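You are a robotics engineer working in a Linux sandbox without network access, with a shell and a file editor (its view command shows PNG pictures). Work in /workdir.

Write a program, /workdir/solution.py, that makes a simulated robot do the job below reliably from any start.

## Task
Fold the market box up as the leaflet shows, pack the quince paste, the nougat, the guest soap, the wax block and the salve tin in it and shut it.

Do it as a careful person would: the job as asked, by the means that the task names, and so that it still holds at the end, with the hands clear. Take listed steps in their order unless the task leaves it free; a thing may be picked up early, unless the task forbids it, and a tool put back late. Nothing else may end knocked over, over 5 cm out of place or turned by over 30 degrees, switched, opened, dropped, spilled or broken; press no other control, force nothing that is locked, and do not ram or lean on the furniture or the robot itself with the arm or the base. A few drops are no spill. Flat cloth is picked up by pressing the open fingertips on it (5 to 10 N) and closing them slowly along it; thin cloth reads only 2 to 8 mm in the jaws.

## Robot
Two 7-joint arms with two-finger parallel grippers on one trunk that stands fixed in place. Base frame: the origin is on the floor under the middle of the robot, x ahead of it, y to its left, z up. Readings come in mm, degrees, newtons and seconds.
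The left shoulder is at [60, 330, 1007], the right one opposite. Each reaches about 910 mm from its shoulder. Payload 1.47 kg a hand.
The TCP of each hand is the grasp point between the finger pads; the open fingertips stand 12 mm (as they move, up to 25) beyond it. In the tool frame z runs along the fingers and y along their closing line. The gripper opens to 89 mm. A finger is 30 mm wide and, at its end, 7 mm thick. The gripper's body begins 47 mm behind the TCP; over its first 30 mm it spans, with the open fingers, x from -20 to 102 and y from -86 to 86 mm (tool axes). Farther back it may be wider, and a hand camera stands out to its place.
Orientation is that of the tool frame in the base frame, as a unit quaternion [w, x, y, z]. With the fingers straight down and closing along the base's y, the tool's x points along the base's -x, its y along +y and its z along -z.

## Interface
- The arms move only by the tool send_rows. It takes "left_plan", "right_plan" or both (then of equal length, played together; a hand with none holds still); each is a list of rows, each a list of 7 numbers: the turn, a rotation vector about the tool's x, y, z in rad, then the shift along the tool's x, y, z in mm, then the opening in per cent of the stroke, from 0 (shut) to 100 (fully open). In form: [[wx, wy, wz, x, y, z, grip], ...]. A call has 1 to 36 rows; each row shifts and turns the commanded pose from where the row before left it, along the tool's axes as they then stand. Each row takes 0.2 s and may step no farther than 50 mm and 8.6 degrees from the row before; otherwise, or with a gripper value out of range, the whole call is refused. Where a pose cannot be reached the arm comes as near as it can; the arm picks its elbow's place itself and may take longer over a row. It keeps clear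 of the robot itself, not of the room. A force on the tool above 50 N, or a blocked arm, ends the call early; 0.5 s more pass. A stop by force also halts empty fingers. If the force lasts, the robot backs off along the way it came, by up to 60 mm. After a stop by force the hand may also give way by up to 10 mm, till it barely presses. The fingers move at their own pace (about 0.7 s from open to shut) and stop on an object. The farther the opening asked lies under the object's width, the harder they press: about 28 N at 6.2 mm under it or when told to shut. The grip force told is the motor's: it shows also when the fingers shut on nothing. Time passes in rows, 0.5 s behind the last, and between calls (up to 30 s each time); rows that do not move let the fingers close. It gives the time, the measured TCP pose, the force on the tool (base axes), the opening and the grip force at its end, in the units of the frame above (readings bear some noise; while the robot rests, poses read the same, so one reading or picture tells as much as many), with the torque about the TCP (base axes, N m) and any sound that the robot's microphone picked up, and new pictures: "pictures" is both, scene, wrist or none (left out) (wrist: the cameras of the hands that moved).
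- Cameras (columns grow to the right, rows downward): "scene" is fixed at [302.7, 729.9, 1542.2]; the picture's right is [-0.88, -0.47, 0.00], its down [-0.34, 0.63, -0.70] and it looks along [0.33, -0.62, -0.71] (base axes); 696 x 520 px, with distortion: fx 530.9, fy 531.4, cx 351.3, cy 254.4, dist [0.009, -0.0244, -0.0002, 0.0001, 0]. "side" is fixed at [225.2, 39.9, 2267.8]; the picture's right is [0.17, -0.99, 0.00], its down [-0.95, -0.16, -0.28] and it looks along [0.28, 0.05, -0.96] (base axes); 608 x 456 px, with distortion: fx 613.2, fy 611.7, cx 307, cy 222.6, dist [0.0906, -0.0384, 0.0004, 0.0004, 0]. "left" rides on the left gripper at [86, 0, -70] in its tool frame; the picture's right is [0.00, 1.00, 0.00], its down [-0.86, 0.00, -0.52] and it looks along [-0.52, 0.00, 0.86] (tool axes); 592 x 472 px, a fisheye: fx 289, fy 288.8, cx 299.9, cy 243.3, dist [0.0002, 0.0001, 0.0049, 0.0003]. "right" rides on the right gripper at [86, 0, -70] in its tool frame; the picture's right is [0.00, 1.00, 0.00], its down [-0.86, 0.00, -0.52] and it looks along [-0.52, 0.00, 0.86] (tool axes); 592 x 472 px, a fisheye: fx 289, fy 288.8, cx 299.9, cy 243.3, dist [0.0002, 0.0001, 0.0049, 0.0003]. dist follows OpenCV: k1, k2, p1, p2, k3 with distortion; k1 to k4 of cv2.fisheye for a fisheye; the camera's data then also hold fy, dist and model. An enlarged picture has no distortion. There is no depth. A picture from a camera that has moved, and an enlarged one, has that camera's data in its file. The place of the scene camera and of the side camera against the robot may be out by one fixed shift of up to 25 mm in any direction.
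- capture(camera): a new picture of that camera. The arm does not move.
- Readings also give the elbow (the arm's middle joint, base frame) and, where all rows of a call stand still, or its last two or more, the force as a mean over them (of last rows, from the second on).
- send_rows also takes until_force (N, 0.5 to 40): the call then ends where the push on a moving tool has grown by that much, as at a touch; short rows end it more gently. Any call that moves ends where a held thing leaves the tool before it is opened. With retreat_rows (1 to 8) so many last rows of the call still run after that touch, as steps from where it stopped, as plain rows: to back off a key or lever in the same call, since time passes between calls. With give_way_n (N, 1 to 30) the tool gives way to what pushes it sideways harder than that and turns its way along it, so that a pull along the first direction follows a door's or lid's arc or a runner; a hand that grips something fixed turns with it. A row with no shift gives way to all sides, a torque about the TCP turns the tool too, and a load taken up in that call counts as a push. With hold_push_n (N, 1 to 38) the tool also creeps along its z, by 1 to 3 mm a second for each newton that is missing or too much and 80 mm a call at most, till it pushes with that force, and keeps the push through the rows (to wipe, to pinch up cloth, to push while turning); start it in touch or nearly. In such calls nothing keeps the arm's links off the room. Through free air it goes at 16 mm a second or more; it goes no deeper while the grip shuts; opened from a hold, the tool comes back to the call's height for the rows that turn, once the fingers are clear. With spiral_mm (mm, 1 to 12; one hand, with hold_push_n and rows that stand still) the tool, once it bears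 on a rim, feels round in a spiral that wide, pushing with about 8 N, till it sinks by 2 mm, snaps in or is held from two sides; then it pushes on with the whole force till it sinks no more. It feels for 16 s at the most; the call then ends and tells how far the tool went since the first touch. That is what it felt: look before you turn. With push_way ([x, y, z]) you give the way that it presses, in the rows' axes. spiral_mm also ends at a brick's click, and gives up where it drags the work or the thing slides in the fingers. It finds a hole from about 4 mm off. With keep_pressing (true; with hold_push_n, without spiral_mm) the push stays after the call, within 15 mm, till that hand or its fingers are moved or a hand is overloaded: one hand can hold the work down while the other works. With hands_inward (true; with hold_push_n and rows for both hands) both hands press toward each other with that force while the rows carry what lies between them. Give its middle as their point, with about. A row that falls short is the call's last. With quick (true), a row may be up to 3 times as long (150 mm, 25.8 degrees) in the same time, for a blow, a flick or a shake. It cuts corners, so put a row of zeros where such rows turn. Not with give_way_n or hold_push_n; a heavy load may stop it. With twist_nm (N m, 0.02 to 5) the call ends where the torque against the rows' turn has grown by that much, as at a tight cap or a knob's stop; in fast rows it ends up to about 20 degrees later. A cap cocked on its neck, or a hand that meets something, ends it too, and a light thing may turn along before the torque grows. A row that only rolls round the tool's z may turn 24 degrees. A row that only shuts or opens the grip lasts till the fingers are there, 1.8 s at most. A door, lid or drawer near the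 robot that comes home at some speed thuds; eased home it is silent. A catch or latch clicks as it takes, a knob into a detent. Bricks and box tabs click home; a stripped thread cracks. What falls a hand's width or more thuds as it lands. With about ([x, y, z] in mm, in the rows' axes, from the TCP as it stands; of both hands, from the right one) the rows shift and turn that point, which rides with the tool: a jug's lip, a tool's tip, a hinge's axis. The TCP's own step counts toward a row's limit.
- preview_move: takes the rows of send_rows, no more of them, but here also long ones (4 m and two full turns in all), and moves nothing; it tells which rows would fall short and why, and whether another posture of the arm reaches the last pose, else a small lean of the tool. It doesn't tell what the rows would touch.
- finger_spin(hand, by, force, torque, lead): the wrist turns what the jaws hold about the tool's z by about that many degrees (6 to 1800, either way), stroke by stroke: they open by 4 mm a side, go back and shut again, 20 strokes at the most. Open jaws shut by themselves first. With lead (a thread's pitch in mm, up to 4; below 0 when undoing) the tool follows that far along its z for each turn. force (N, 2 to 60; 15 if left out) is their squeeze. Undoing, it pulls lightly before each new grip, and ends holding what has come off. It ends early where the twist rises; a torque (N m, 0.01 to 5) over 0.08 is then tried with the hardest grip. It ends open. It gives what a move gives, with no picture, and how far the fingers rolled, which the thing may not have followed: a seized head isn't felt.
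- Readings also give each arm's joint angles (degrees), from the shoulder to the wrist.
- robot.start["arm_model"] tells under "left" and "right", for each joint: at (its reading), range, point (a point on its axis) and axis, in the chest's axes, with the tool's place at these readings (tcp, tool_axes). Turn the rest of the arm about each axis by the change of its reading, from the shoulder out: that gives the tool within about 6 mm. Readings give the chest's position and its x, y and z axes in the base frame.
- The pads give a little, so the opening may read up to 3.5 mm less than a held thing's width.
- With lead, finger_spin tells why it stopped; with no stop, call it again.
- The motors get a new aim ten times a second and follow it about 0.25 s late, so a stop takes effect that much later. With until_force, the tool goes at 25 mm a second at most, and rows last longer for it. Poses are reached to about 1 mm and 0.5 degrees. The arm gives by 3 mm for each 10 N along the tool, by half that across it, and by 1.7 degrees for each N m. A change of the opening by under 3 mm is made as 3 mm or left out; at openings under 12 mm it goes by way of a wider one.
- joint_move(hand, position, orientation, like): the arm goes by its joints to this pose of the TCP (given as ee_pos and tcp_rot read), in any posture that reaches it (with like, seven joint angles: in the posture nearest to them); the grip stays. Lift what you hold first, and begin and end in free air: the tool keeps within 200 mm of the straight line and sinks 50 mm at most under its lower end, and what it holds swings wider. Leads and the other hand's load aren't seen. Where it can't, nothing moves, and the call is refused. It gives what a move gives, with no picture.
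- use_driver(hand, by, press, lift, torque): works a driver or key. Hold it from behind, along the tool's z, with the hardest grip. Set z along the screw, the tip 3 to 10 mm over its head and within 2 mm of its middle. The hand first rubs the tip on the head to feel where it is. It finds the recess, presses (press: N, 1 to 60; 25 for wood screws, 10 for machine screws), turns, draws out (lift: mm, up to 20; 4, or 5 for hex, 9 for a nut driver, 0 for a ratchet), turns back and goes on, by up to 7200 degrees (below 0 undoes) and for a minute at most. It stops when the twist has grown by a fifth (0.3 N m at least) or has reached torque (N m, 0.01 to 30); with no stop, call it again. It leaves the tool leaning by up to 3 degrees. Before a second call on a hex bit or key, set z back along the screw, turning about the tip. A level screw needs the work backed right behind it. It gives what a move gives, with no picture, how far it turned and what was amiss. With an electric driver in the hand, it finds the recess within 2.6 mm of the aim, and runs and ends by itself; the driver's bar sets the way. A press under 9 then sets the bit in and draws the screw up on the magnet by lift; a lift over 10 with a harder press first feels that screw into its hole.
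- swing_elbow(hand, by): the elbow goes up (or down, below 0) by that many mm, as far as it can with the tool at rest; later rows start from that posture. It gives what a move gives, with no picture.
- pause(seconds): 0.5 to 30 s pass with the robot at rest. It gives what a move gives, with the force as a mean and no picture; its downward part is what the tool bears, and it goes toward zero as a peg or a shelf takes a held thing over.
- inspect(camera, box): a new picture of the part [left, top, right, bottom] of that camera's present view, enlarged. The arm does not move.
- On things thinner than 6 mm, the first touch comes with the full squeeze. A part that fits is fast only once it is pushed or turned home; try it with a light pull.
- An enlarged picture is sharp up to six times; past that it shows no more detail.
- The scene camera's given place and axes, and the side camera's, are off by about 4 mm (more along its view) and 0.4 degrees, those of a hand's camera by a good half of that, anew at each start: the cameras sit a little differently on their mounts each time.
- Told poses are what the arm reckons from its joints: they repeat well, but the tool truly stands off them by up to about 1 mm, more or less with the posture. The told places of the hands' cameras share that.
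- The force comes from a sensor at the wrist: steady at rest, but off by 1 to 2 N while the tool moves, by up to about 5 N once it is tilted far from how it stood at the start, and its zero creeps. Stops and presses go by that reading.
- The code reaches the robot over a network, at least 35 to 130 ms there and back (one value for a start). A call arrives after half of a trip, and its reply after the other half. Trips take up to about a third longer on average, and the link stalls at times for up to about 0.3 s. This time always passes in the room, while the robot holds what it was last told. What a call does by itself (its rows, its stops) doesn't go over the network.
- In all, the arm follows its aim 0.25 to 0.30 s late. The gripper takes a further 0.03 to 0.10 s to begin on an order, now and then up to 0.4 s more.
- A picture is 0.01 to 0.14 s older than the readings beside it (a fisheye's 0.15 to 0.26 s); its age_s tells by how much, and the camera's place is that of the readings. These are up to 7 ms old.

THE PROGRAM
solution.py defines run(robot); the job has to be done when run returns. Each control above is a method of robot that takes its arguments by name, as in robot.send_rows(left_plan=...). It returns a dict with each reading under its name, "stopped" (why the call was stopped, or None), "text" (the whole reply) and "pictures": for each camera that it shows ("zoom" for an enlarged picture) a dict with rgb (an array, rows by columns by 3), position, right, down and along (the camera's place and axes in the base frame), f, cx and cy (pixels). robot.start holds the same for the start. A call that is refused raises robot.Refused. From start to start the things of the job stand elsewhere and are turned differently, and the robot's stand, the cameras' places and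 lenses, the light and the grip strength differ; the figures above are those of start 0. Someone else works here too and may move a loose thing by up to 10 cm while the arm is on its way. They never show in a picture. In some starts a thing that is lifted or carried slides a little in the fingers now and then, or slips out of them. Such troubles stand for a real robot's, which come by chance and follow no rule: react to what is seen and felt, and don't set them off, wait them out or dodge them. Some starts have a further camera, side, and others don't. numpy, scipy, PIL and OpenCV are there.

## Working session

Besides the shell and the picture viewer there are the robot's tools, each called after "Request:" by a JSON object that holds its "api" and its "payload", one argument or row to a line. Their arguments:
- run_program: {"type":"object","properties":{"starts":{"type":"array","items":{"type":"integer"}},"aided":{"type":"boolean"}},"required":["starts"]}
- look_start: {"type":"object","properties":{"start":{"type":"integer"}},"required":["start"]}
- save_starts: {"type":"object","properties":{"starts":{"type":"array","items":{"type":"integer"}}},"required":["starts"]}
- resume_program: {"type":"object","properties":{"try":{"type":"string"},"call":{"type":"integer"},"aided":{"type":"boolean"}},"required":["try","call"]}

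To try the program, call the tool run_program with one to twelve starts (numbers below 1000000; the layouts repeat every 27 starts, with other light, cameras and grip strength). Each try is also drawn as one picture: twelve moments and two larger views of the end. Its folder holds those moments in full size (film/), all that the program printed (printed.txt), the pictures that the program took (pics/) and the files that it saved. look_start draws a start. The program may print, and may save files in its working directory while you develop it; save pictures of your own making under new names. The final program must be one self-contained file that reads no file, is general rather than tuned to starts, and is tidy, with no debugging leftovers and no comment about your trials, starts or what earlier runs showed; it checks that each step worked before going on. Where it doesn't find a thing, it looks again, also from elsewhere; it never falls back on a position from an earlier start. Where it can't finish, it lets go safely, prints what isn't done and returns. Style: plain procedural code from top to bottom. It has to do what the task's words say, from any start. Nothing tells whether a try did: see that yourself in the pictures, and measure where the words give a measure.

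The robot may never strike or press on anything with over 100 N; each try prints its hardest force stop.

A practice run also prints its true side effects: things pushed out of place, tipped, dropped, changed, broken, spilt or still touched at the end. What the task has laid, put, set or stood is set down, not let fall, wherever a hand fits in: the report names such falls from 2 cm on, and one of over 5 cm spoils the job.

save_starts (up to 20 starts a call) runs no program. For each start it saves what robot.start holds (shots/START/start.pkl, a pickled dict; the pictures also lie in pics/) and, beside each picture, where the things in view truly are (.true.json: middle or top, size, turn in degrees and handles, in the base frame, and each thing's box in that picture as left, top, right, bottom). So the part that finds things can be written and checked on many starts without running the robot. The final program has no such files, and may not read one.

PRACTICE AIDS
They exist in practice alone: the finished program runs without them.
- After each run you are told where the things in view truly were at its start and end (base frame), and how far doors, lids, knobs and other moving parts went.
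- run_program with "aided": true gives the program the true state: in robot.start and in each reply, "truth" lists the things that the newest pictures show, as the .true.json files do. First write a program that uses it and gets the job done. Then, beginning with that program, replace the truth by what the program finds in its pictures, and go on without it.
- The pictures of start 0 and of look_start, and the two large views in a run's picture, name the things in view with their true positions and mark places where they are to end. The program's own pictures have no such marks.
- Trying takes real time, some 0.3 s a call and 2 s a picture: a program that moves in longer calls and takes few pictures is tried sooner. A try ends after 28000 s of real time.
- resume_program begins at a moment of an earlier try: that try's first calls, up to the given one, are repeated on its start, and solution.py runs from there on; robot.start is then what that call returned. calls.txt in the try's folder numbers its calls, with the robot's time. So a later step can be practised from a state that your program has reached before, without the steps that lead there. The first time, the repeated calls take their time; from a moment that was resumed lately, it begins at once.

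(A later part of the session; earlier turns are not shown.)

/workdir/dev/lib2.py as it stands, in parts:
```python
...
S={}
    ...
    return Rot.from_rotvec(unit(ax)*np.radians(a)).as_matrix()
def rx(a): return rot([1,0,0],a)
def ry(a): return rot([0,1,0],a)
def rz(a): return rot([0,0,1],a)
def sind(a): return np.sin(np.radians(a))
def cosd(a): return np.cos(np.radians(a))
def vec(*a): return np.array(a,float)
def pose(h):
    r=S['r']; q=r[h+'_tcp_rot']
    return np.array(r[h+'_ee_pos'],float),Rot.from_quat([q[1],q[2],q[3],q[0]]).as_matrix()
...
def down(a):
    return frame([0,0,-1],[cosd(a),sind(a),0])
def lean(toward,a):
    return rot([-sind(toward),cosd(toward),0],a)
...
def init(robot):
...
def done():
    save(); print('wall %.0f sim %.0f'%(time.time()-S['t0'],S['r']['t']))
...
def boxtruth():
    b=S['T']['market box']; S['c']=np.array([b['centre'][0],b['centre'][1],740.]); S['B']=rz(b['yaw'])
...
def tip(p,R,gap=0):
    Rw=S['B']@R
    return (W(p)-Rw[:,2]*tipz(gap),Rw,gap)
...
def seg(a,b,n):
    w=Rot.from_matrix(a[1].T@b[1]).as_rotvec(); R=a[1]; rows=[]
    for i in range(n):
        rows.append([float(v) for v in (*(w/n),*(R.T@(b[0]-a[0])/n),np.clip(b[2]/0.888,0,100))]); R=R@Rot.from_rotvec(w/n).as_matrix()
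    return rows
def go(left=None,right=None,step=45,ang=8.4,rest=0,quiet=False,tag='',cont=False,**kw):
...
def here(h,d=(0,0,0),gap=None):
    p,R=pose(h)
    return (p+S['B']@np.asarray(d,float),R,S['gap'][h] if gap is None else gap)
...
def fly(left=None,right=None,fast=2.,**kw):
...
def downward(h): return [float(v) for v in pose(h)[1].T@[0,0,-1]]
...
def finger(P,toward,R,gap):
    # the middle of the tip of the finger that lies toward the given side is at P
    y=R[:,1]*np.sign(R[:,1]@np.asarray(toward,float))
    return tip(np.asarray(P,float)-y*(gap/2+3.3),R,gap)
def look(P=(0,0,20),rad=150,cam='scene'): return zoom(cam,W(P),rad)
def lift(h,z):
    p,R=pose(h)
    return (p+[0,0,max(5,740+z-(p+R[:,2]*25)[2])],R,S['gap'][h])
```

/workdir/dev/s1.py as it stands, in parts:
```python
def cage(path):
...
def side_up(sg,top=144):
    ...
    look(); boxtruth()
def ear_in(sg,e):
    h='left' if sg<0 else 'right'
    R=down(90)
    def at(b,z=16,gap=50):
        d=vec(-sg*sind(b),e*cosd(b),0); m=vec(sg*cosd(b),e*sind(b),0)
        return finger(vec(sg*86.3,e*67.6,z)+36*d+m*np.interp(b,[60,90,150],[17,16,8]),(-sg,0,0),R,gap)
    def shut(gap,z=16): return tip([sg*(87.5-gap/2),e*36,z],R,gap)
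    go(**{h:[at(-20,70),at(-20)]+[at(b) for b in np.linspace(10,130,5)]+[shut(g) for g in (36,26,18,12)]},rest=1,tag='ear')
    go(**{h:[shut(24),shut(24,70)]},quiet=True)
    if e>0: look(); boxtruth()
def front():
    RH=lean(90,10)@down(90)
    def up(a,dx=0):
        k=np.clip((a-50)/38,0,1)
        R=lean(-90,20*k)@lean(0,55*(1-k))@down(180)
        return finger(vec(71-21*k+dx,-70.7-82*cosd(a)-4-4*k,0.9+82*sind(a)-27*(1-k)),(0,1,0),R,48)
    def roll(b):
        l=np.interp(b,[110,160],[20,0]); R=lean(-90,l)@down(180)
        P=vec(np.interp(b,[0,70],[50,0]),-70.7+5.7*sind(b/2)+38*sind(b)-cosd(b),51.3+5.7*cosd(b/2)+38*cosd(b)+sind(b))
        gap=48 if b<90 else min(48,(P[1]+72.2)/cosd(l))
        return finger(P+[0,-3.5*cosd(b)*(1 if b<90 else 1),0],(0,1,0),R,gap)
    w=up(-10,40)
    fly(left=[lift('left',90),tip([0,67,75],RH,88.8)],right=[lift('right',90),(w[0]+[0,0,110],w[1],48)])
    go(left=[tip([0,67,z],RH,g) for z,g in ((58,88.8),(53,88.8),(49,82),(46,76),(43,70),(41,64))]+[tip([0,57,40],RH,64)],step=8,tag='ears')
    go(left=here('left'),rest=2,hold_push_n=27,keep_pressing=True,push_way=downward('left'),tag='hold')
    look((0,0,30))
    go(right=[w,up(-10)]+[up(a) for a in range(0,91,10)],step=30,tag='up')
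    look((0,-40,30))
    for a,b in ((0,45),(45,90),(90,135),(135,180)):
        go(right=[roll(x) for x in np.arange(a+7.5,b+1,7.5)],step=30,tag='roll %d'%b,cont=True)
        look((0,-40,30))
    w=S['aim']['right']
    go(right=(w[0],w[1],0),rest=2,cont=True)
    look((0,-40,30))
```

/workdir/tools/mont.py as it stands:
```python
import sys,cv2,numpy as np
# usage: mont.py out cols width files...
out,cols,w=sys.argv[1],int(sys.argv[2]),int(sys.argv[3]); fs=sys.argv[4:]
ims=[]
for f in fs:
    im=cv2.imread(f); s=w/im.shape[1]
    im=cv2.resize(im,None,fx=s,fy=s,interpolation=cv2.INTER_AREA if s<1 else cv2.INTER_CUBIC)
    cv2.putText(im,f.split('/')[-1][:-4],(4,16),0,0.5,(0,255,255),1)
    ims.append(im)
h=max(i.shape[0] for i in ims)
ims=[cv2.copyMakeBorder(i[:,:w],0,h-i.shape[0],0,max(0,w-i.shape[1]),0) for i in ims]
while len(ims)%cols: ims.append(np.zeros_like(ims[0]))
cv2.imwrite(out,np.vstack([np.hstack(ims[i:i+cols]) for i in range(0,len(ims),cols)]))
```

View /workdir/view/a.png

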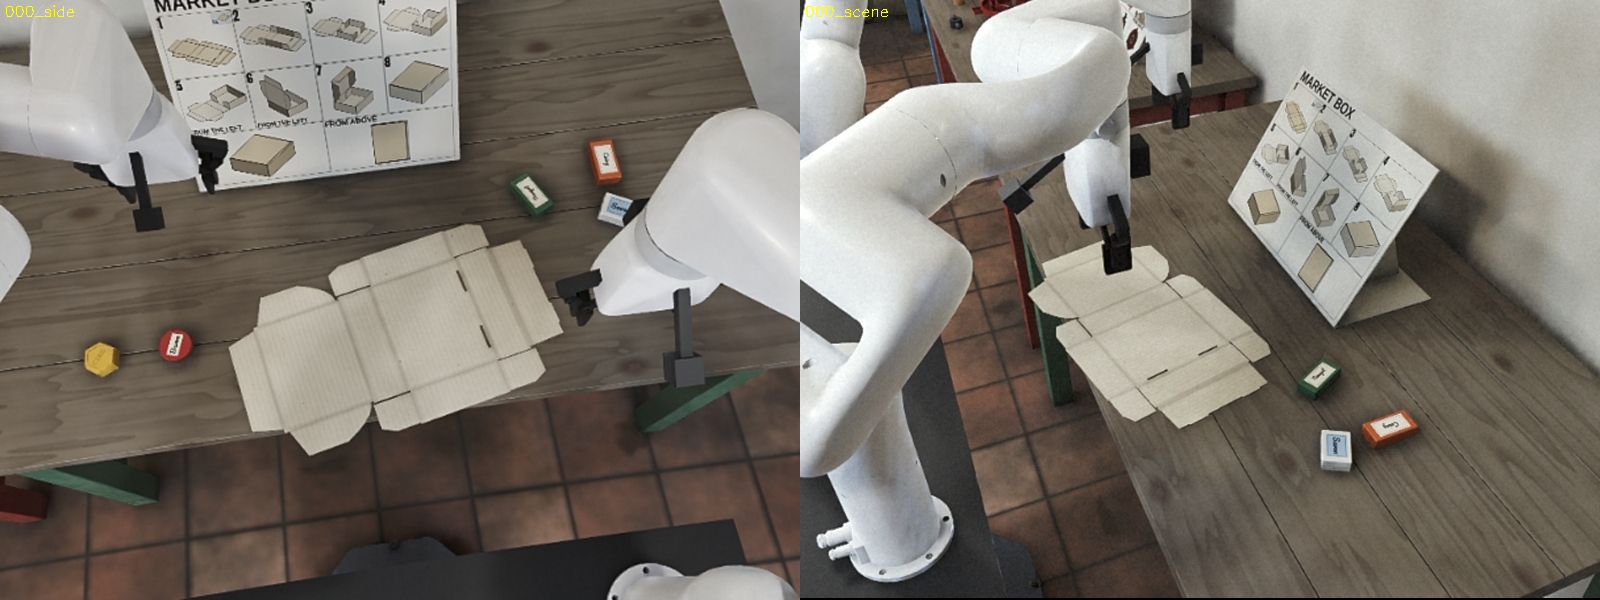

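```bash
cd /workdir; python - <<'EOF'
s=open('dev/lib2.py').read()
s=s.replace("""    return r
def show(""","""    if 'passed its limit' in r['text'] or 'out of reach' in r['text'] and not S.get('lenient'): raise Halt()
    return r
class Halt(Exception): pass
def prev(h,ws):
    cur=(*pose(h),S['gap'][h]); rows=[]
    for w in ws: rows+=seg(cur,w,1); cur=w
    t=S['robot'].preview_move(**{h+'_plan':rows})['text']
    return 'body' if 'body' in t else 'short' if 'short' in t else 'ok'
def run(robot):
    init(robot)
    try: main()
    except Halt: print('HALT'); look(); 
    done()
def show(""")
open('dev/lib2.py','w').write(s)
s=open('dev/s1.py').read()
s=s[:s.index('def ear_in')]
s+='''def ear_in(sg,e):
    h='left' if sg<0 else 'right'
    R=down(90)
    def at(x,y,z=16,gap=62): return finger(vec(sg*x,e*y,z),(-sg,0,0),R,gap)
    def shut(gap,z=16): return tip([sg*(87.5-gap/2),e*36,z],R,gap)
    go(**{h:[at(135,102,70),at(135,102),at(95,106),at(66,100),at(53,80),at(50,55)]+[shut(g) for g in (36,26,18,12)]},rest=1,tag='ear')
    go(**{h:[shut(24),shut(24,70)]},quiet=True)
    if e>0: look(); boxtruth()
def on_ears():
    Rb=lean(90,10)
    def both(a,b,y=67):
        d=vec(b[0]-a[0],0,b[1]-a[1]); gap=min(88.8,np.linalg.norm(d)-7)
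        R=Rb@ry(-np.degrees(np.arctan2(d[2],d[0])))@down(90)
        return finger(vec(a[0],y,a[1]),(-1,0,0),R,gap)
    def ear(al,t=46,s=44.3): return vec(86.3+s*cosd(al)-t*sind(al)-2.5,2+s*sind(al)+t*cosd(al))
    def first(al,dz=0):
        a=ear(al)*[-1,1]+[0,dz]; zb=max(a[1],66)
        return both(a,(a[0]+np.sqrt(96**2-(zb-a[1])**2),zb))
    fly(left=[lift('left',90),first(70,25)],right=[lift('right',90),tip([125,-135,80],scoop(0)[1])])
    go(left=[first(70,5)]+[first(a) for a in (70,76,82,87,92)],step=10,tag='ear1')
    look((0,0,30))
    go(left=[both(ear(92)*[-1,1],ear(a)) for a in (70,76,82,87,92)]+[both(ear(92)*[-1,1],ear(92),57)],step=10,tag='ear2',cont=True)
    go(left=here('left'),rest=2,hold_push_n=27,keep_pressing=True,push_way=downward('left'),tag='hold')
    look((0,0,30)); boxtruth()
def scoop(a,dx=0,r=64):
    k=np.clip((a-55)/33,0,1); l=25*(1-k)
    R=lean(-90,15*k)@lean(0,l)@down(180)
    gap=48*np.clip((a-40)/40,0,1)
    E=vec(84+dx,-70.7-r*cosd(a),0.9+r*sind(a))
    P=E+(1-k)*(R[:,2]*20-R[:,0]*15.5+[0,-5,0])+k*vec(-25,-9,18)
    return finger(P,(0,1,0),R,gap),R
def front():
    def roll(b):
        l=np.interp(b,[110,160],[15,0]); R=lean(-90,l)@down(180)
        P=vec(np.interp(b,[0,70],[59,0]),-70.7+5.7*sind(min(b,105))+38*sind(b)-cosd(b),51.3+5.7*cosd(min(b,np.interp(b,[130,180],[105,90])))+38*cosd(b)+sind(b))
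        gap=48 if b<90 else min(48,(P[1]+72.2)/cosd(l))
        return finger(P+[0,-3.5*cosd(b),0],(0,1,0),R,gap)
    up=lambda a,dx=0: scoop(a,dx)[0]
    go(right=[up(-12,25),up(-12),up(0),up(15),up(30)],step=30,tag='up')
    look((0,-40,30))
    go(right=[up(a) for a in range(40,91,10)],step=30,tag='up',cont=True)
    look((0,-40,30))
    for a,b in ((0,45),(45,90),(90,135),(135,180)):
        go(right=[roll(x) for x in np.arange(a+7.5,b+1,7.5)],step=30,tag='roll %d'%b,cont=True)
        look((0,-40,30))
    w=S['aim']['right']
    go(right=(w[0],w[1],0),rest=2,cont=True)
    look((0,-40,30))
'''
open('dev/s1.py','w').write(s)
EOF
cat > dev/m.py <<'EOF'
def main():
    cage([[409,40,-90]])
    keep=S['c'].copy(),S['B'].copy(); S['B']=rz(-90)
    for cx in (350,370,390):
        out=[]
        for cy in (-60,40,140):
            S['c']=vec(cx,cy,740); out.append(prev('right',[tip([125,-135,80],scoop(0)[1]),scoop(-12,25)[0],scoop(-12)[0],scoop(50)[0],scoop(90)[0]]))
        print(cx,out)
    S['c'],S['B']=keep
    for sg in (-1,1):
        side_up(sg)
        ear_in(sg,-1); ear_in(sg,1)
    on_ears()
    front()
EOF
cat dev/lib2.py dev/s1.py dev/m.py > solution.py
```

```text
(no output)
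```

Request:
{"api": "run_program", "payload": {
  "starts": [0],
  "aided": true
}}

```text
start 0: the program ran to its end; ended at 81 s after 58 calls; force stops 0; side effects: market box right back ear is still touched; market box left back ear is still touched; picture: runs/021_start0/film.png
truly, at the start (base frame, mm): market box middle [598.0, 13.0, 741.0], turned -31.0 degrees; quince paste middle [572.0, -224.0, 750.0], turned 167.0 degrees; market box inside top [599.0, 14.0, 742.0], turned -31.0 degrees; nougat middle [752.0, -178.0, 750.0], turned -158.0 degrees; guest soap middle [674.0, -334.0, 750.0], turned 112.0 degrees; wax block middle [673.0, 368.0, 750.0], turned 31.0 degrees; salve tin middle [662.0, 502.0, 750.0], turned 63.0 degrees; market box left side middle [503.0, 71.0, 741.0], turned to -0.0 degrees (shut 90.0, open 0.0); market box left back ear middle [553.0, 152.0, 741.0], turned to 0.0 degrees (shut 90.0, open 0.0); market box left front ear middle [452.0, -12.0, 741.0], turned to -0.0 degrees (shut 90.0, open 0.0); market box left lid wing middle [611.0, 229.0, 741.0], turned to 0.0 degrees (shut 90.0, open 0.0); market box back wall middle [648.0, 95.0, 741.0], turned to -0.0 degrees (shut 90.0, open 0.0); market box front wall middle [548.0, -69.0, 741.0], turned to -0.0 degrees (shut 90.0, open 0.0); market box lid middle [696.0, 173.0, 741.0], turned to 0.0 degrees (shut 90.0, open 0.0); market box wall top middle [533.0, -93.0, 741.0], turned to -0.0 degrees (shut 90.0, open 0.0); market box inner wall middle [519.0, -117.0, 741.0], turned to -0.0 degrees (shut 90.0, open 0.0)
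truly, at the end (base frame, mm): market box middle [422.0, 47.0, 741.0], turned -91.0 degrees; quince paste middle [572.0, -224.0, 750.0], turned 167.0 degrees; market box inside top [424.0, 47.0, 742.0], turned -91.0 degrees; nougat middle [752.0, -178.0, 750.0], turned -158.0 degrees; guest soap middle [674.0, -334.0, 750.0], turned 112.0 degrees; wax block middle [673.0, 368.0, 750.0], turned 31.0 degrees; salve tin middle [662.0, 502.0, 750.0], turned 63.0 degrees; market box back wall middle [518.0, 46.0, 741.0], turned to -0.0 degrees (shut 90.0, open 0.0); market box front wall middle [326.0, 49.0, 741.0], turned to 0.0 degrees (shut 90.0, open 0.0); market box right front ear middle [353.0, -22.0, 776.0], turned to 88.1 degrees (shut 90.0, open 0.0); market box right back ear middle [478.0, -27.0, 775.0], turned to 112.7 degrees (shut 90.0, open 0.0); market box wall top middle [298.0, 49.0, 741.0], turned to -0.2 degrees (shut 90.0, open 0.0); market box left back ear middle [494.0, 117.0, 775.0], turned to 84.3 degrees (shut 90.0, open 0.0); market box left front ear middle [355.0, 117.0, 776.0], turned to 89.2 degrees (shut 90.0, open 0.0); market box inner wall middle [270.0, 49.0, 741.0], turned to -0.0 degrees (shut 90.0, open 0.0); market box right side middle [421.0, -49.0, 764.0], turned to 66.0 degrees (shut 90.0, open 0.0)
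truly, parts that move: market box left side turns from 90 (shut) to 0 (open) degrees: -0 at the start, -0 to 139.3 on the way, 68.1 at the end; market box left back ear turns from 90 (shut) to 0 (open) degrees: 0 at the start, -6.1 to 170.2 on the way, 84.3 at the end; market box left front ear turns from 90 (shut) to 0 (open) degrees: -0 at the start, -6.1 to 171.8 on the way, 89.2 at the end; market box left lid wing turns from 90 (shut) to 0 (open) degrees: 0 at the start, 0 to 0 on the way, 0 at the end; market box back wall turns from 90 (shut) to 0 (open) degrees: -0 at the start, -0.3 to 6 on the way, -0 at the end; market box front wall turns from 90 (shut) to 0 (open) degrees: -0 at the start, -1.8 to 2.9 on the way, 0 at the end; market box lid turns from 90 (shut) to 0 (open) degrees: 0 at the start, -0.1 to 0.1 on the way, -0.1 at the end; market box wall top turns from 90 (shut) to 0 (open) degrees: -0 at the start, -0.2 to -0 on the way, -0.2 at the end
[0.9,-0.6,-0.2] g0.0 R [24.3,24.3,80.2] F[0.1,-0.0,-0.1] g0.0 
#10 19s hold R [24.6,26.4,5.2] F[5.3,-6.8,20.6] g0.0 err[-0.7,0.4,-3.3] 
#11 24s side L [-65.5,6.1,23.9] F[-4.8,-1.4,3.9] g0.0 err[-1.2,1.1,1.7] 
#12 26s  L [-114.6,0.8,80.6] F[0.2,-0.2,0.2] g0.0 
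    box [424.0, 42.0, 741.0] -89.0 tilt 0 ls=71 fw=-1
#14 29s ear L [-82.4,-36.3,15.1] F[-2.0,-0.1,-0.1] g9.2 
#16 34s ear L [-81.8,35.5,15.1] F[-1.1,0.9,0.0] g11.3 
    box [425.0, 42.0, 741.0] -89.0 tilt 0 ls=71 lbe=90 lfe=90 fw=-1
#19 40s  L [-25.2,26.0,79.3] F[0.6,-0.1,0.2] g0.0 R [187.5,-53.9,61.6] F[0.5,0.2,-0.3] g0.0 err[0.9,-1.6,-10.3] 
#21 42s hold L [-24.1,26.0,4.8] F[-3.0,-6.2,20.6] g0.0 err[0.3,0.4,-3.6] 
#22 47s side R [65.3,5.1,24.5] F[4.9,-1.2,3.9] g0.0 err[1.2,0.0,2.3] 
#23 49s  R [114.0,-0.9,80.3] F[0.4,-0.1,-0.1] g0.0 
    box [428.0, 40.0, 741.0] -88.0 tilt 0 ls=71 lbe=88 lfe=90 fw=-1 rs=71
#25 52s ear R [82.0,-35.6,15.7] F[0.8,0.2,-0.6] g12.0 
#27 58s ear R [81.2,35.9,16.9] F[2.0,0.6,0.1] g12.0 
    box [428.0, 40.0, 741.0] -88.0 tilt 0 ls=71 lbe=88 lfe=89 fw=-2 rfe=88 rs=71 rbe=88
#30 62s  L [-9.7,64.2,73.6] F[-0.4,0.4,0.2] g88.8 err[-1.7,-2.7,-10.8] R [124.9,-135.9,79.7] F[0.4,-0.1,-0.2] g0.0 
#31 64s ear1 L [10.5,68.9,54.9] F[0.4,0.5,1.0] g88.8 
    box [426.0, 43.0, 741.0] -88.0 tilt 0 ls=87 lbe=88 lfe=89 rfe=88 rs=71 rbe=88
#33 65s ear2 L [0.5,56.5,44.3] F[-0.3,0.9,1.9] g63.9 
#34 67s hold L [4.3,58.6,34.8] F[2.0,1.2,9.5] g66.0 err[3.6,1.9,-9.9] 
    box [426.0, 43.0, 741.0] -88.0 tilt 0 ls=89 lbe=94 lfe=89 fw=-2 rfe=88 rs=92 rbe=101
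#36 69s up R [89.6,-135.1,8.2] F[0.8,0.1,-0.7] g0.0 
    box [432.0, 44.0, 750.0] -88.0 tilt 7 ls=69 lbe=91 bw=6 fw=3 rfe=88 rs=74 rbe=124
#38 71s up R [59.2,-105.5,76.5] F[0.3,-0.0,-0.1] g48.3 
    box [426.0, 47.0, 741.0] -90.0 tilt 0 ls=68 lbe=88 rfe=88 rs=67 rbe=118
#40 74s roll 45 R [21.3,-69.8,77.0] F[0.4,-0.1,0.2] g48.3 
    box [425.0, 47.0, 741.0] -90.0 tilt 0 ls=68 lbe=87 lfe=89 rfe=88 rs=67 rbe=117
#42 76s roll 90 R [0.5,-53.4,47.0] F[0.2,-0.1,0.1] g48.3 
    box [425.0, 47.0, 741.0] -90.0 tilt 0 lbe=86 lfe=89 rfe=88 rs=67 rbe=116
#44 78s roll 135 R [-0.1,-56.2,22.6] F[0.6,0.5,0.0] g35.2 
    box [423.0, 47.0, 741.0] -91.0 tilt 0 lbe=85 lfe=89 rfe=88 rs=66 rbe=114
#46 80s roll 180 R [0.1,-68.7,14.8] F[0.0,0.3,0.0] g8.7 
    box [422.0, 47.0, 741.0] -91.0 tilt 0 lbe=84 lfe=89 rfe=88 rs=66 rbe=113
#48 81s  R [-0.0,-68.7,15.3] F[0.1,0.2,0.0] g0.0 
    box [422.0, 47.0, 741.0] -91.0 tilt 0 lbe=84 lfe=89 rfe=88 rs=66 rbe=113
wall 241 sim 81
```

```bash
cd /workdir; grep -E '^(350|370|390)' runs/021_start0/printed.txt; ls runs/021_start0/pics/*zoom.png | tr '\n' ' '; f=($(ls runs/021_start0/pics/*zoom.png)); python tools/mont.py view/a.png 2 700 ${f[3]} ${f[4]} ${f[5]} ${f[6]}
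```

```text
350 ['body', 'short', 'body']
370 ['body', 'short', 'short']
390 ['body', 'short', 'short']
runs/021_start0/pics/025_zoom.png runs/021_start0/pics/032_zoom.png runs/021_start0/pics/040_zoom.png runs/021_start0/pics/047_zoom.png runs/021_start0/pics/051_zoom.png runs/021_start0/pics/054_zoom.png runs/021_start0/pics/057_zoom.png runs/021_start0/pics/059_zoom.png runs/021_start0/pics/062_zoom.png runs/021_start0/pics/064_zoom.png runs/021_start0/pics/066_zoom.png runs/021_start0/pics/069_zoom.png runs/021_start0/pics/071_zoom.png 
```

View /workdir/view/a.png

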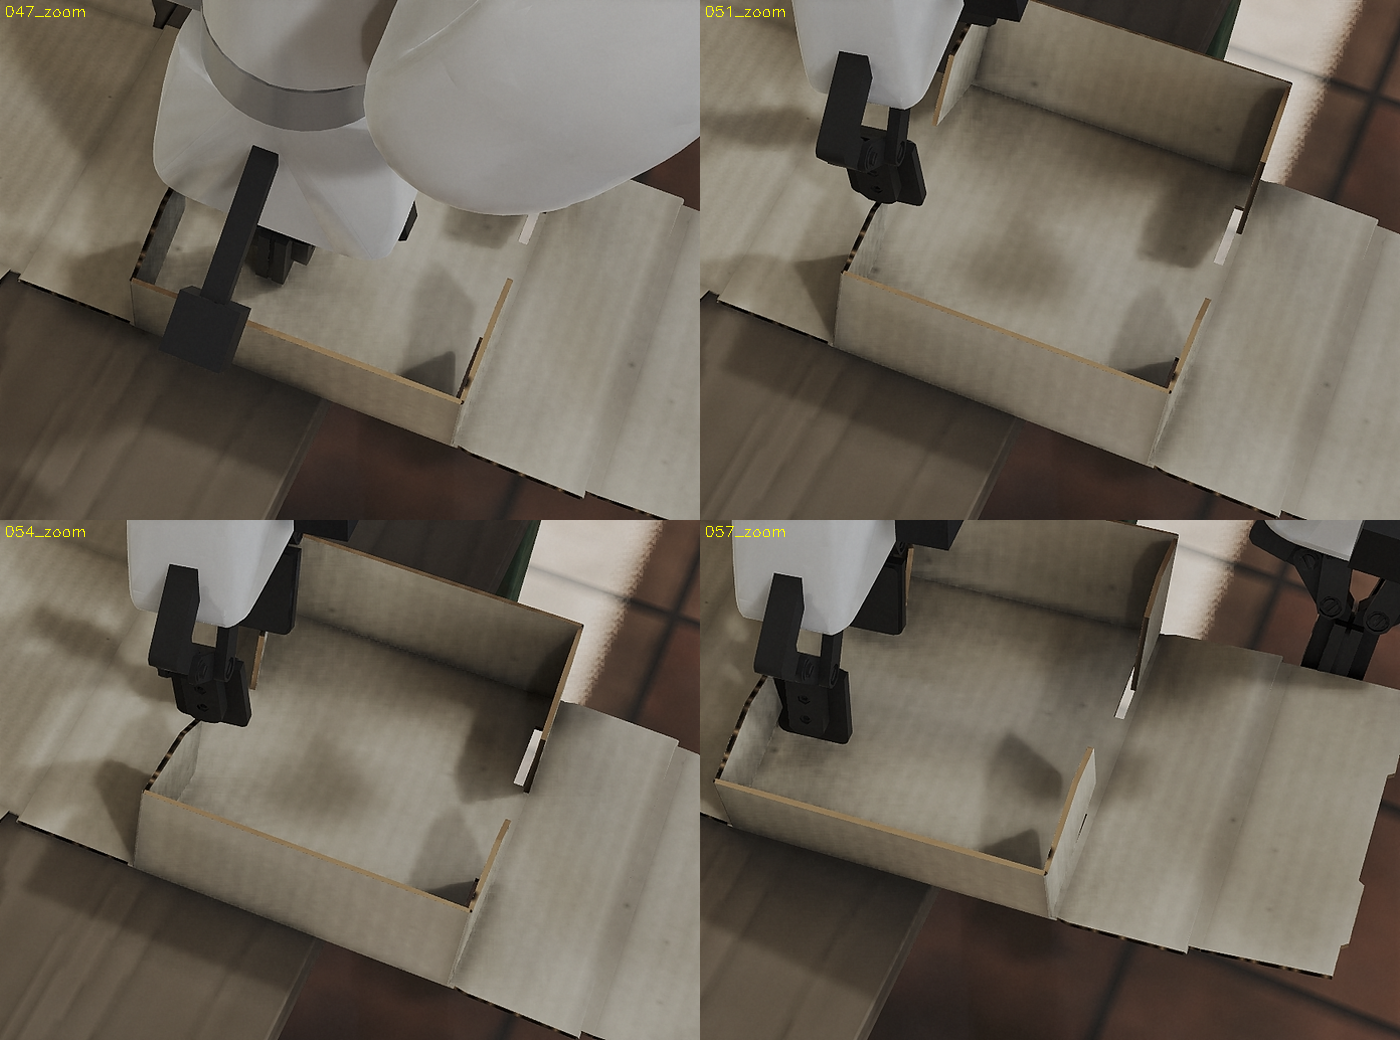

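```bash
cd /workdir; cat dev/lib2.py; echo ------; cat dev/s1.py; echo ------; cat dev/m.py; ls runs | tail -5; ls tools dev
```

```text
import numpy as np, cv2, time, pickle
from scipy.spatial.transform import Rotation as Rot

S={}
HANDS=('left','right')
def unit(v):
    v=np.asarray(v,float); return v/np.linalg.norm(v)
def rot(ax,a):
    return Rot.from_rotvec(unit(ax)*np.radians(a)).as_matrix()
def rx(a): return rot([1,0,0],a)
def ry(a): return rot([0,1,0],a)
def rz(a): return rot([0,0,1],a)
def sind(a): return np.sin(np.radians(a))
def cosd(a): return np.cos(np.radians(a))
def vec(*a): return np.array(a,float)
def pose(h):
    r=S['r']; q=r[h+'_tcp_rot']
    return np.array(r[h+'_ee_pos'],float),Rot.from_quat([q[1],q[2],q[3],q[0]]).as_matrix()
def frame(z,x):
    z=unit(z); x=np.asarray(x,float); x=unit(x-z*(x@z))
    return np.column_stack([x,np.cross(z,x),z])
def down(a):
    return frame([0,0,-1],[cosd(a),sind(a),0])
def lean(toward,a):
    return rot([-sind(toward),cosd(toward),0],a)
def tipz(gap):
    return float(np.interp(gap,[0,11,22,33,44,55,66.7,78,88.8],[24.9,25.6,25.8,25.3,24.2,22.4,20,16.7,12.5]))
FROM=''
STATES=[]
def init(robot):
    S['robot']=robot; S['r']=dict(robot.start); S['n']=0
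    S['gap']={h:88.8 for h in HANDS}
    S['aim']={}; S['T']={}; S['c']=np.zeros(3); S['B']=np.eye(3)
    note(robot.start)
    if robot.start['t']>0.5:
        import glob
        best=None; t=robot.start['t']
        for f in sorted(glob.glob('/workdir/runs/*/states.pkl')):
            if any(k in f for k in FROM.split()):
                for st in pickle.load(open(f,'rb')):
                    if best is None or abs(st['r']['t']-t)<=abs(best['r']['t']-t): best=st
        S.update(best); print('resumed at',S['n'],round(best['r']['t']-t,2)); note(robot.start)
    else:
        S['cams']={k:{a:b for a,b in c.items() if a!='rgb'}|{'shape':c['rgb'].shape} for k,c in robot.start['pictures'].items()}
    S['t0']=time.time()
def save():
    import copy
    st={k:v for k,v in S.items() if k!='robot'}; st['r']={k:v for k,v in S['r'].items() if k not in ('pictures','text','truth')}
    STATES.append(copy.deepcopy(st)); pickle.dump(STATES,open('states.pkl','wb'))
def done():
    save(); print('wall %.0f sim %.0f'%(time.time()-S['t0'],S['r']['t']))
def note(r):
    S['r'].update(r)
    for t in r.get('truth') or []:
        S['T'][t['name'].replace('market box ','')]=dict(t,t=r.get('t',S['r']['t']))
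    return r
def call(name,**kw):
    if S['n']: save()
    if name not in ('preview_move',): S['n']+=1
    return note(getattr(S['robot'],name)(**kw))
def boxtruth():
    b=S['T']['market box']; S['c']=np.array([b['centre'][0],b['centre'][1],740.]); S['B']=rz(b['yaw'])
def W(p): return S['c']+S['B']@np.asarray(p,float)
def L(p): return S['B'].T@(np.asarray(p,float)-S['c'])
def tip(p,R,gap=0):
    Rw=S['B']@R
    return (W(p)-Rw[:,2]*tipz(gap),Rw,gap)
def world(p,R,gap=0):
    return (np.asarray(p,float)-R[:,2]*tipz(gap),R,gap)
def touch(P,n,R,gap=0):
    d=-R.T@np.asarray(n,float)
    s=np.array([11.5*np.tanh(8*d[0]),(gap/2+6.5)*np.tanh(8*d[1]),-4.])+4*vec(d[0],0,d[2])/max(np.hypot(d[0],d[2]),.3)
    return tip(np.asarray(P,float)-R@s,R,gap)
def low(R,gap=0):
    return 11.5*abs(R[2,0])+4*(np.hypot(R[2,0],R[2,2])-abs(R[2,2]))+(gap/2+6.5)*abs(R[2,1])
def nrows(a,b,step,ang):
    w=Rot.from_matrix(a[1].T@b[1]).magnitude()
    return int(max(1,np.ceil(np.linalg.norm(b[0]-a[0])/step-1e-6),np.ceil(np.degrees(w)/ang-1e-6)))
def seg(a,b,n):
    w=Rot.from_matrix(a[1].T@b[1]).as_rotvec(); R=a[1]; rows=[]
    for i in range(n):
        rows.append([float(v) for v in (*(w/n),*(R.T@(b[0]-a[0])/n),np.clip(b[2]/0.888,0,100))]); R=R@Rot.from_rotvec(w/n).as_matrix()
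    return rows
def go(left=None,right=None,step=45,ang=8.4,rest=0,quiet=False,tag='',cont=False,**kw):
    P={h:(w if isinstance(w,list) else [w]) for h,w in (('left',left),('right',right)) if w is not None}
    cur={h:S['aim'][h] if cont else (*pose(h),S['gap'][h]) for h in P}; rows={h:[] for h in P}
    for i in range(max(len(w) for w in P.values())):
        nx={h:w[min(i,len(w)-1)] for h,w in P.items()}
        n=max(nrows(cur[h],nx[h],step,ang) for h in P)
        for h in P: rows[h]+=seg(cur[h],nx[h],n)
        cur=nx
    for h in P: rows[h]+=seg(cur[h],cur[h],1)*rest
    N=len(rows[h])
    for i in range(0,N,36):
        r=call('send_rows',**{h+'_plan':rows[h][i:i+36] for h in P},**kw)
        if r['stopped'] or 'out of reach' in r['text']: break
    for h in P: S['gap'][h]=cur[h][2]; S['aim'][h]=cur[h]
    if not quiet: show(r,list(P),tag,cur)
    extra=[l for l in r['text'].split('\n') if not l.startswith(('t:','left_','right_','chest','left joints','right joints'))]
    if extra and not (r['stopped'] and 'as much as was asked' in r['stopped'] and len(extra)==1): print('    >>',' | '.join(extra)[:300])
    if 'passed its limit' in r['text'] or 'out of reach' in r['text'] and not S.get('lenient'): raise Halt()
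    return r
class Halt(Exception): pass
def prev(h,ws):
    cur=(*pose(h),S['gap'][h]); rows=[]
    for w in ws: rows+=seg(cur,w,1); cur=w
    t=S['robot'].preview_move(**{h+'_plan':rows})['text']
    return 'body' if 'body' in t else 'short' if 'short' in t else 'ok'
def run(robot):
    init(robot)
    try: main()
    except Halt: print('HALT'); look(); 
    done()
def show(r,hs,tag='',cur=None):
    s='#%d %.0fs %s'%(S['n'],r['t'],tag)
    for h in hs:
        pm,Rm=pose(h); g=r[h+'_finger_gap']
        s+=' %s %s F%s g%.1f'%(h[0].upper(),np.round(L(pm+Rm[:,2]*tipz(g)),1).tolist(),np.round(S['B'].T@r[h+'_force'],1).tolist(),g)
        if cur is not None and np.linalg.norm(pm-cur[h][0])>2 and not r['stopped']: s+=' err%s'%np.round(S['B'].T@(pm-cur[h][0]),1).tolist()
    print(s.replace(', ',','),'STOP' if r['stopped'] else '')
def here(h,d=(0,0,0),gap=None):
    p,R=pose(h)
    return (p+S['B']@np.asarray(d,float),R,S['gap'][h] if gap is None else gap)
def project(c,P):
    P=np.asarray(P,float)-np.array(c['position'])
    x,y,z=P@np.array(c['right']),P@np.array(c['down']),P@np.array(c['along'])
    m=c.get('model'); k=c.get('dist')
    if m=='fisheye':
        r=np.hypot(x,y)+1e-9; t=np.arctan2(r,z); td=t*(1+k[0]*t**2+k[1]*t**4+k[2]*t**6+k[3]*t**8); u,v=x/r*td,y/r*td
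    else:
        u,v=x/z,y/z
        if m=='radial':
            r2=u*u+v*v; s=1+k[0]*r2+k[1]*r2**2+k[4]*r2**3
            u,v=u*s+2*k[2]*u*v+k[3]*(r2+2*u*u),v*s+k[2]*(r2+2*v*v)+2*k[3]*u*v
    return np.stack([c['cx']+c['f']*u,c['cy']+c.get('fy',c['f'])*v],-1)
def angles():
    t=S['r']['t']; T=S['T']; b=T['market box']
    print('    box',b['centre'],b['yaw'],'tilt',b['tilt'],' '.join('%s=%.0f'%(''.join(w[0] for w in n.split()),v['now']) for n,v in T.items() if 'now' in v and v['t']>=t-0.3 and abs(v['now'])>0.5))
def zoom(cam,P,rad):
    c=S['cams'][cam]
    u=project(c,P); w=rad*c['f']/((np.asarray(P)-c['position'])@c['along'])
    H,W=c['shape'][:2]
    r=call('inspect',camera=cam,box=[int(max(0,u[0]-w)),int(max(0,u[1]-.75*w)),int(min(W,u[0]+w)),int(min(H,u[1]+.75*w))])
    if r.get('truth'): angles()
    return r
def cap(cam):
    r=call('capture',camera=cam)
    if r.get('truth'): angles()
    return r
def split(h,p,R,near=0):
    z=R[:,2]; ax=np.cross([0,0,-1],z); s=np.linalg.norm(ax)
    w=ax/s*np.arctan2(s,-z[2]) if s>1e-9 else np.zeros(3)
    x=Rot.from_rotvec(-w).apply(R[:,0]); yaw=np.degrees(np.arctan2(x[1],x[0]))
    wr=p-247*z; sh=np.array([60,330 if h=='left' else -330])
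    out=np.degrees(np.arctan2(wr[1]-sh[1],wr[0]-sh[0]))
    return w,out+near+(yaw-out-near+180)%360-180
def swing(h,w,a=None,step=45,ang=7.5):
    first=a is None
    a=(*pose(h),S['gap'][h]) if first else a
    t0,y0=split(h,a[0],a[1],S['r'][h+'_joint angles'][6]*(1 if h=='left' else -1) if first else 0); t1,y1=split(h,w[0],w[1])
    n=int(max(1,np.ceil(np.linalg.norm(w[0]-a[0])/step),np.ceil(np.hypot(abs(y1-y0),np.degrees(np.linalg.norm(t1-t0)))/ang)))
    return [(a[0]+(w[0]-a[0])*s,Rot.from_rotvec(t0+(t1-t0)*s).as_matrix()@down(y0+(y1-y0)*s),w[2]) for s in np.arange(1,n+1)/n]
def fly(left=None,right=None,fast=2.,**kw):
    P={}
    for h,ws in (('left',left),('right',right)):
        if ws is None: continue
        P[h]=[]
        for w in (ws if isinstance(ws,list) else [ws]):
            P[h]+=swing(h,w,P[h][-1] if P[h] else None,45*fast,7.5*fast)
    if fast>1: kw['quick']=True
    return go(**P,step=49*fast,ang=8.5*fast,**kw)
def downward(h): return [float(v) for v in pose(h)[1].T@[0,0,-1]]
def hold(h,p,R,f,gap=0):
    z=low(R,gap)+1.8
    go(**{h:tip([p[0],p[1],z+3],R,gap)},quiet=True)
    return go(**{h:here(h)},rest=2,hold_push_n=f,keep_pressing=True,push_way=downward(h),tag='hold')

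def finger(P,toward,R,gap):
    # the middle of the tip of the finger that lies toward the given side is at P
    y=R[:,1]*np.sign(R[:,1]@np.asarray(toward,float))
    return tip(np.asarray(P,float)-y*(gap/2+3.3),R,gap)
def look(P=(0,0,20),rad=150,cam='scene'): return zoom(cam,W(P),rad)
def lift(h,z):
    p,R=pose(h)
    return (p+[0,0,max(5,740+z-(p+R[:,2]*25)[2])],R,S['gap'][h])
------
def cage(path):
    boxtruth(); c0=S['c'].copy(); a0=S['T']['market box']['yaw']
    pts={'left':vec(-122.5,132.5,0),'right':vec(101,-137,0)}; off={'left':vec(-12,5,0),'right':vec(8,-8,0)}
    def at(h,c,a,z,o=0): return world(c+rz(a)@(pts[h]+o*off[h])+[0,0,z],down(a))
    fly(**{h:at(h,c0,a0,50,1) for h in HANDS})
    go(**{h:at(h,c0,a0,5,1) for h in HANDS})
    z={}
    for h in HANDS:
        go(**{h:at(h,c0,a0,-5,1)},step=3,until_force=3)
        z[h]=pose(h)[0][2]-at(h,c0,a0,0)[0][2]-1.5
    way={h:[at(h,c0,a0,z[h])] for h in HANDS}
    q=np.array([[c0[0],c0[1],a0]]+path)
    for i in range(len(q)-1):
        for s in np.linspace(0,1,9)[1:]:
            p=q[i]+(q[i+1]-q[i])*s
            for h in HANDS: way[h].append(at(h,vec(p[0],p[1],740),p[2],z[h]))
    go(**way,step=25,ang=5,rest=1)
    go(**{h:[at(h,vec(p[0],p[1],740),p[2],z[h]+1,.4),at(h,vec(p[0],p[1],740),p[2],70,.4)] for h in HANDS})
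    cap('scene'); boxtruth()
def side_up(sg,top=144):
    h,o=('left','right') if sg<0 else ('right','left')
    out=90-90*sg
    RH=lean(180-out,15)@down(180-out)
    def R_(a): return lean(out,np.interp(a,[60,150],[35,5]))@down(np.interp(a,[40,110],[180-out,90]))
    def corner(x,z): return tip(vec(sg*x,-52,z)-R_(0)[:,0]*14,R_(0))
    def arc(a,r=36):
        u=vec(sg*cosd(a),0,sind(a)); n=vec(sg*sind(a),0,-cosd(a))
        return touch(vec(sg*86.3,np.interp(a,[50,110],[-52,5]),1)+r*u+n,n,R_(a))
    fly(**{o:[lift(o,90),tip([-sg*25,25,80],RH)],h:[lift(h,100),corner(175,80)]})
    hold(o,[-sg*25,25],RH,20)
    go(**{h:[corner(150,-27),corner(121,-27),corner(121,-10),corner(121,10)]+[arc(a) for a in range(40,top,12)]+[arc(top)]},step=30,rest=1,tag='side')
    go(**{h:[arc(a) for a in (top-20,top-40,110)]+[tip([sg*115,0,80],R_(150))]},cont=True)
    look(); boxtruth()
def ear_in(sg,e):
    h='left' if sg<0 else 'right'
    R=down(90)
    def at(x,y,z=16,gap=62): return finger(vec(sg*x,e*y,z),(-sg,0,0),R,gap)
    def shut(gap,z=16): return tip([sg*(87.5-gap/2),e*36,z],R,gap)
    go(**{h:[at(135,102,70),at(135,102),at(95,106),at(66,100),at(53,80),at(50,55)]+[shut(g) for g in (36,26,18,12)]},rest=1,tag='ear')
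    go(**{h:[shut(24),shut(24,70)]},quiet=True)
    if e>0: look(); boxtruth()
def on_ears():
    Rb=lean(90,10)
    def both(a,b,y=67):
        d=vec(b[0]-a[0],0,b[1]-a[1]); gap=min(88.8,np.linalg.norm(d)-7)
        R=Rb@ry(-np.degrees(np.arctan2(d[2],d[0])))@down(90)
        return finger(vec(a[0],y,a[1]),(-1,0,0),R,gap)
    def ear(al,t=46,s=44.3): return vec(86.3+s*cosd(al)-t*sind(al)-2.5,2+s*sind(al)+t*cosd(al))
    def first(al,dz=0):
        a=ear(al)*[-1,1]+[0,dz]; zb=max(a[1],66)
        return both(a,(a[0]+np.sqrt(96**2-(zb-a[1])**2),zb))
    fly(left=[lift('left',90),first(70,25)],right=[lift('right',90),tip([125,-135,80],scoop(0)[1])])
    go(left=[first(70,5)]+[first(a) for a in (70,76,82,87,92)],step=10,tag='ear1')
    look((0,0,30))
    go(left=[both(ear(92)*[-1,1],ear(a)) for a in (70,76,82,87,92)]+[both(ear(92)*[-1,1],ear(92),57)],step=10,tag='ear2',cont=True)
    go(left=here('left'),rest=2,hold_push_n=27,keep_pressing=True,push_way=downward('left'),tag='hold')
    look((0,0,30)); boxtruth()
def scoop(a,dx=0,r=64):
    k=np.clip((a-55)/33,0,1); l=25*(1-k)
    R=lean(-90,15*k)@lean(0,l)@down(180)
    gap=48*np.clip((a-40)/40,0,1)
    E=vec(84+dx,-70.7-r*cosd(a),0.9+r*sind(a))
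    P=E+(1-k)*(R[:,2]*20-R[:,0]*15.5+[0,-5,0])+k*vec(-25,-9,18)
    return finger(P,(0,1,0),R,gap),R
def front():
    def roll(b):
        l=np.interp(b,[110,160],[15,0]); R=lean(-90,l)@down(180)
        P=vec(np.interp(b,[0,70],[59,0]),-70.7+5.7*sind(min(b,105))+38*sind(b)-cosd(b),51.3+5.7*cosd(min(b,np.interp(b,[130,180],[105,90])))+38*cosd(b)+sind(b))
        gap=48 if b<90 else min(48,(P[1]+72.2)/cosd(l))
        return finger(P+[0,-3.5*cosd(b),0],(0,1,0),R,gap)
    up=lambda a,dx=0: scoop(a,dx)[0]
    go(right=[up(-12,25),up(-12),up(0),up(15),up(30)],step=30,tag='up')
    look((0,-40,30))
    go(right=[up(a) for a in range(40,91,10)],step=30,tag='up',cont=True)
    look((0,-40,30))
    for a,b in ((0,45),(45,90),(90,135),(135,180)):
        go(right=[roll(x) for x in np.arange(a+7.5,b+1,7.5)],step=30,tag='roll %d'%b,cont=True)
        look((0,-40,30))
    w=S['aim']['right']
    go(right=(w[0],w[1],0),rest=2,cont=True)
    look((0,-40,30))
------
def main():
    cage([[409,40,-90]])
    keep=S['c'].copy(),S['B'].copy(); S['B']=rz(-90)
    for cx in (350,370,390):
        out=[]
        for cy in (-60,40,140):
            S['c']=vec(cx,cy,740); out.append(prev('right',[tip([125,-135,80],scoop(0)[1]),scoop(-12,25)[0],scoop(-12)[0],scoop(50)[0],scoop(90)[0]]))
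        print(cx,out)
    S['c'],S['B']=keep
    for sg in (-1,1):
        side_up(sg)
        ear_in(sg,-1); ear_in(sg,1)
    on_ears()
    front()
017_start0
018_start0
019_start0
020_start11
021_start0
dev:
e1.py
e2.py
e3.py
e4.py
lib0.py
lib1.py
lib2.py
m.py
s1.py

tools:
cam.py
geom_truth.py
list_starts.py
mont.py
```

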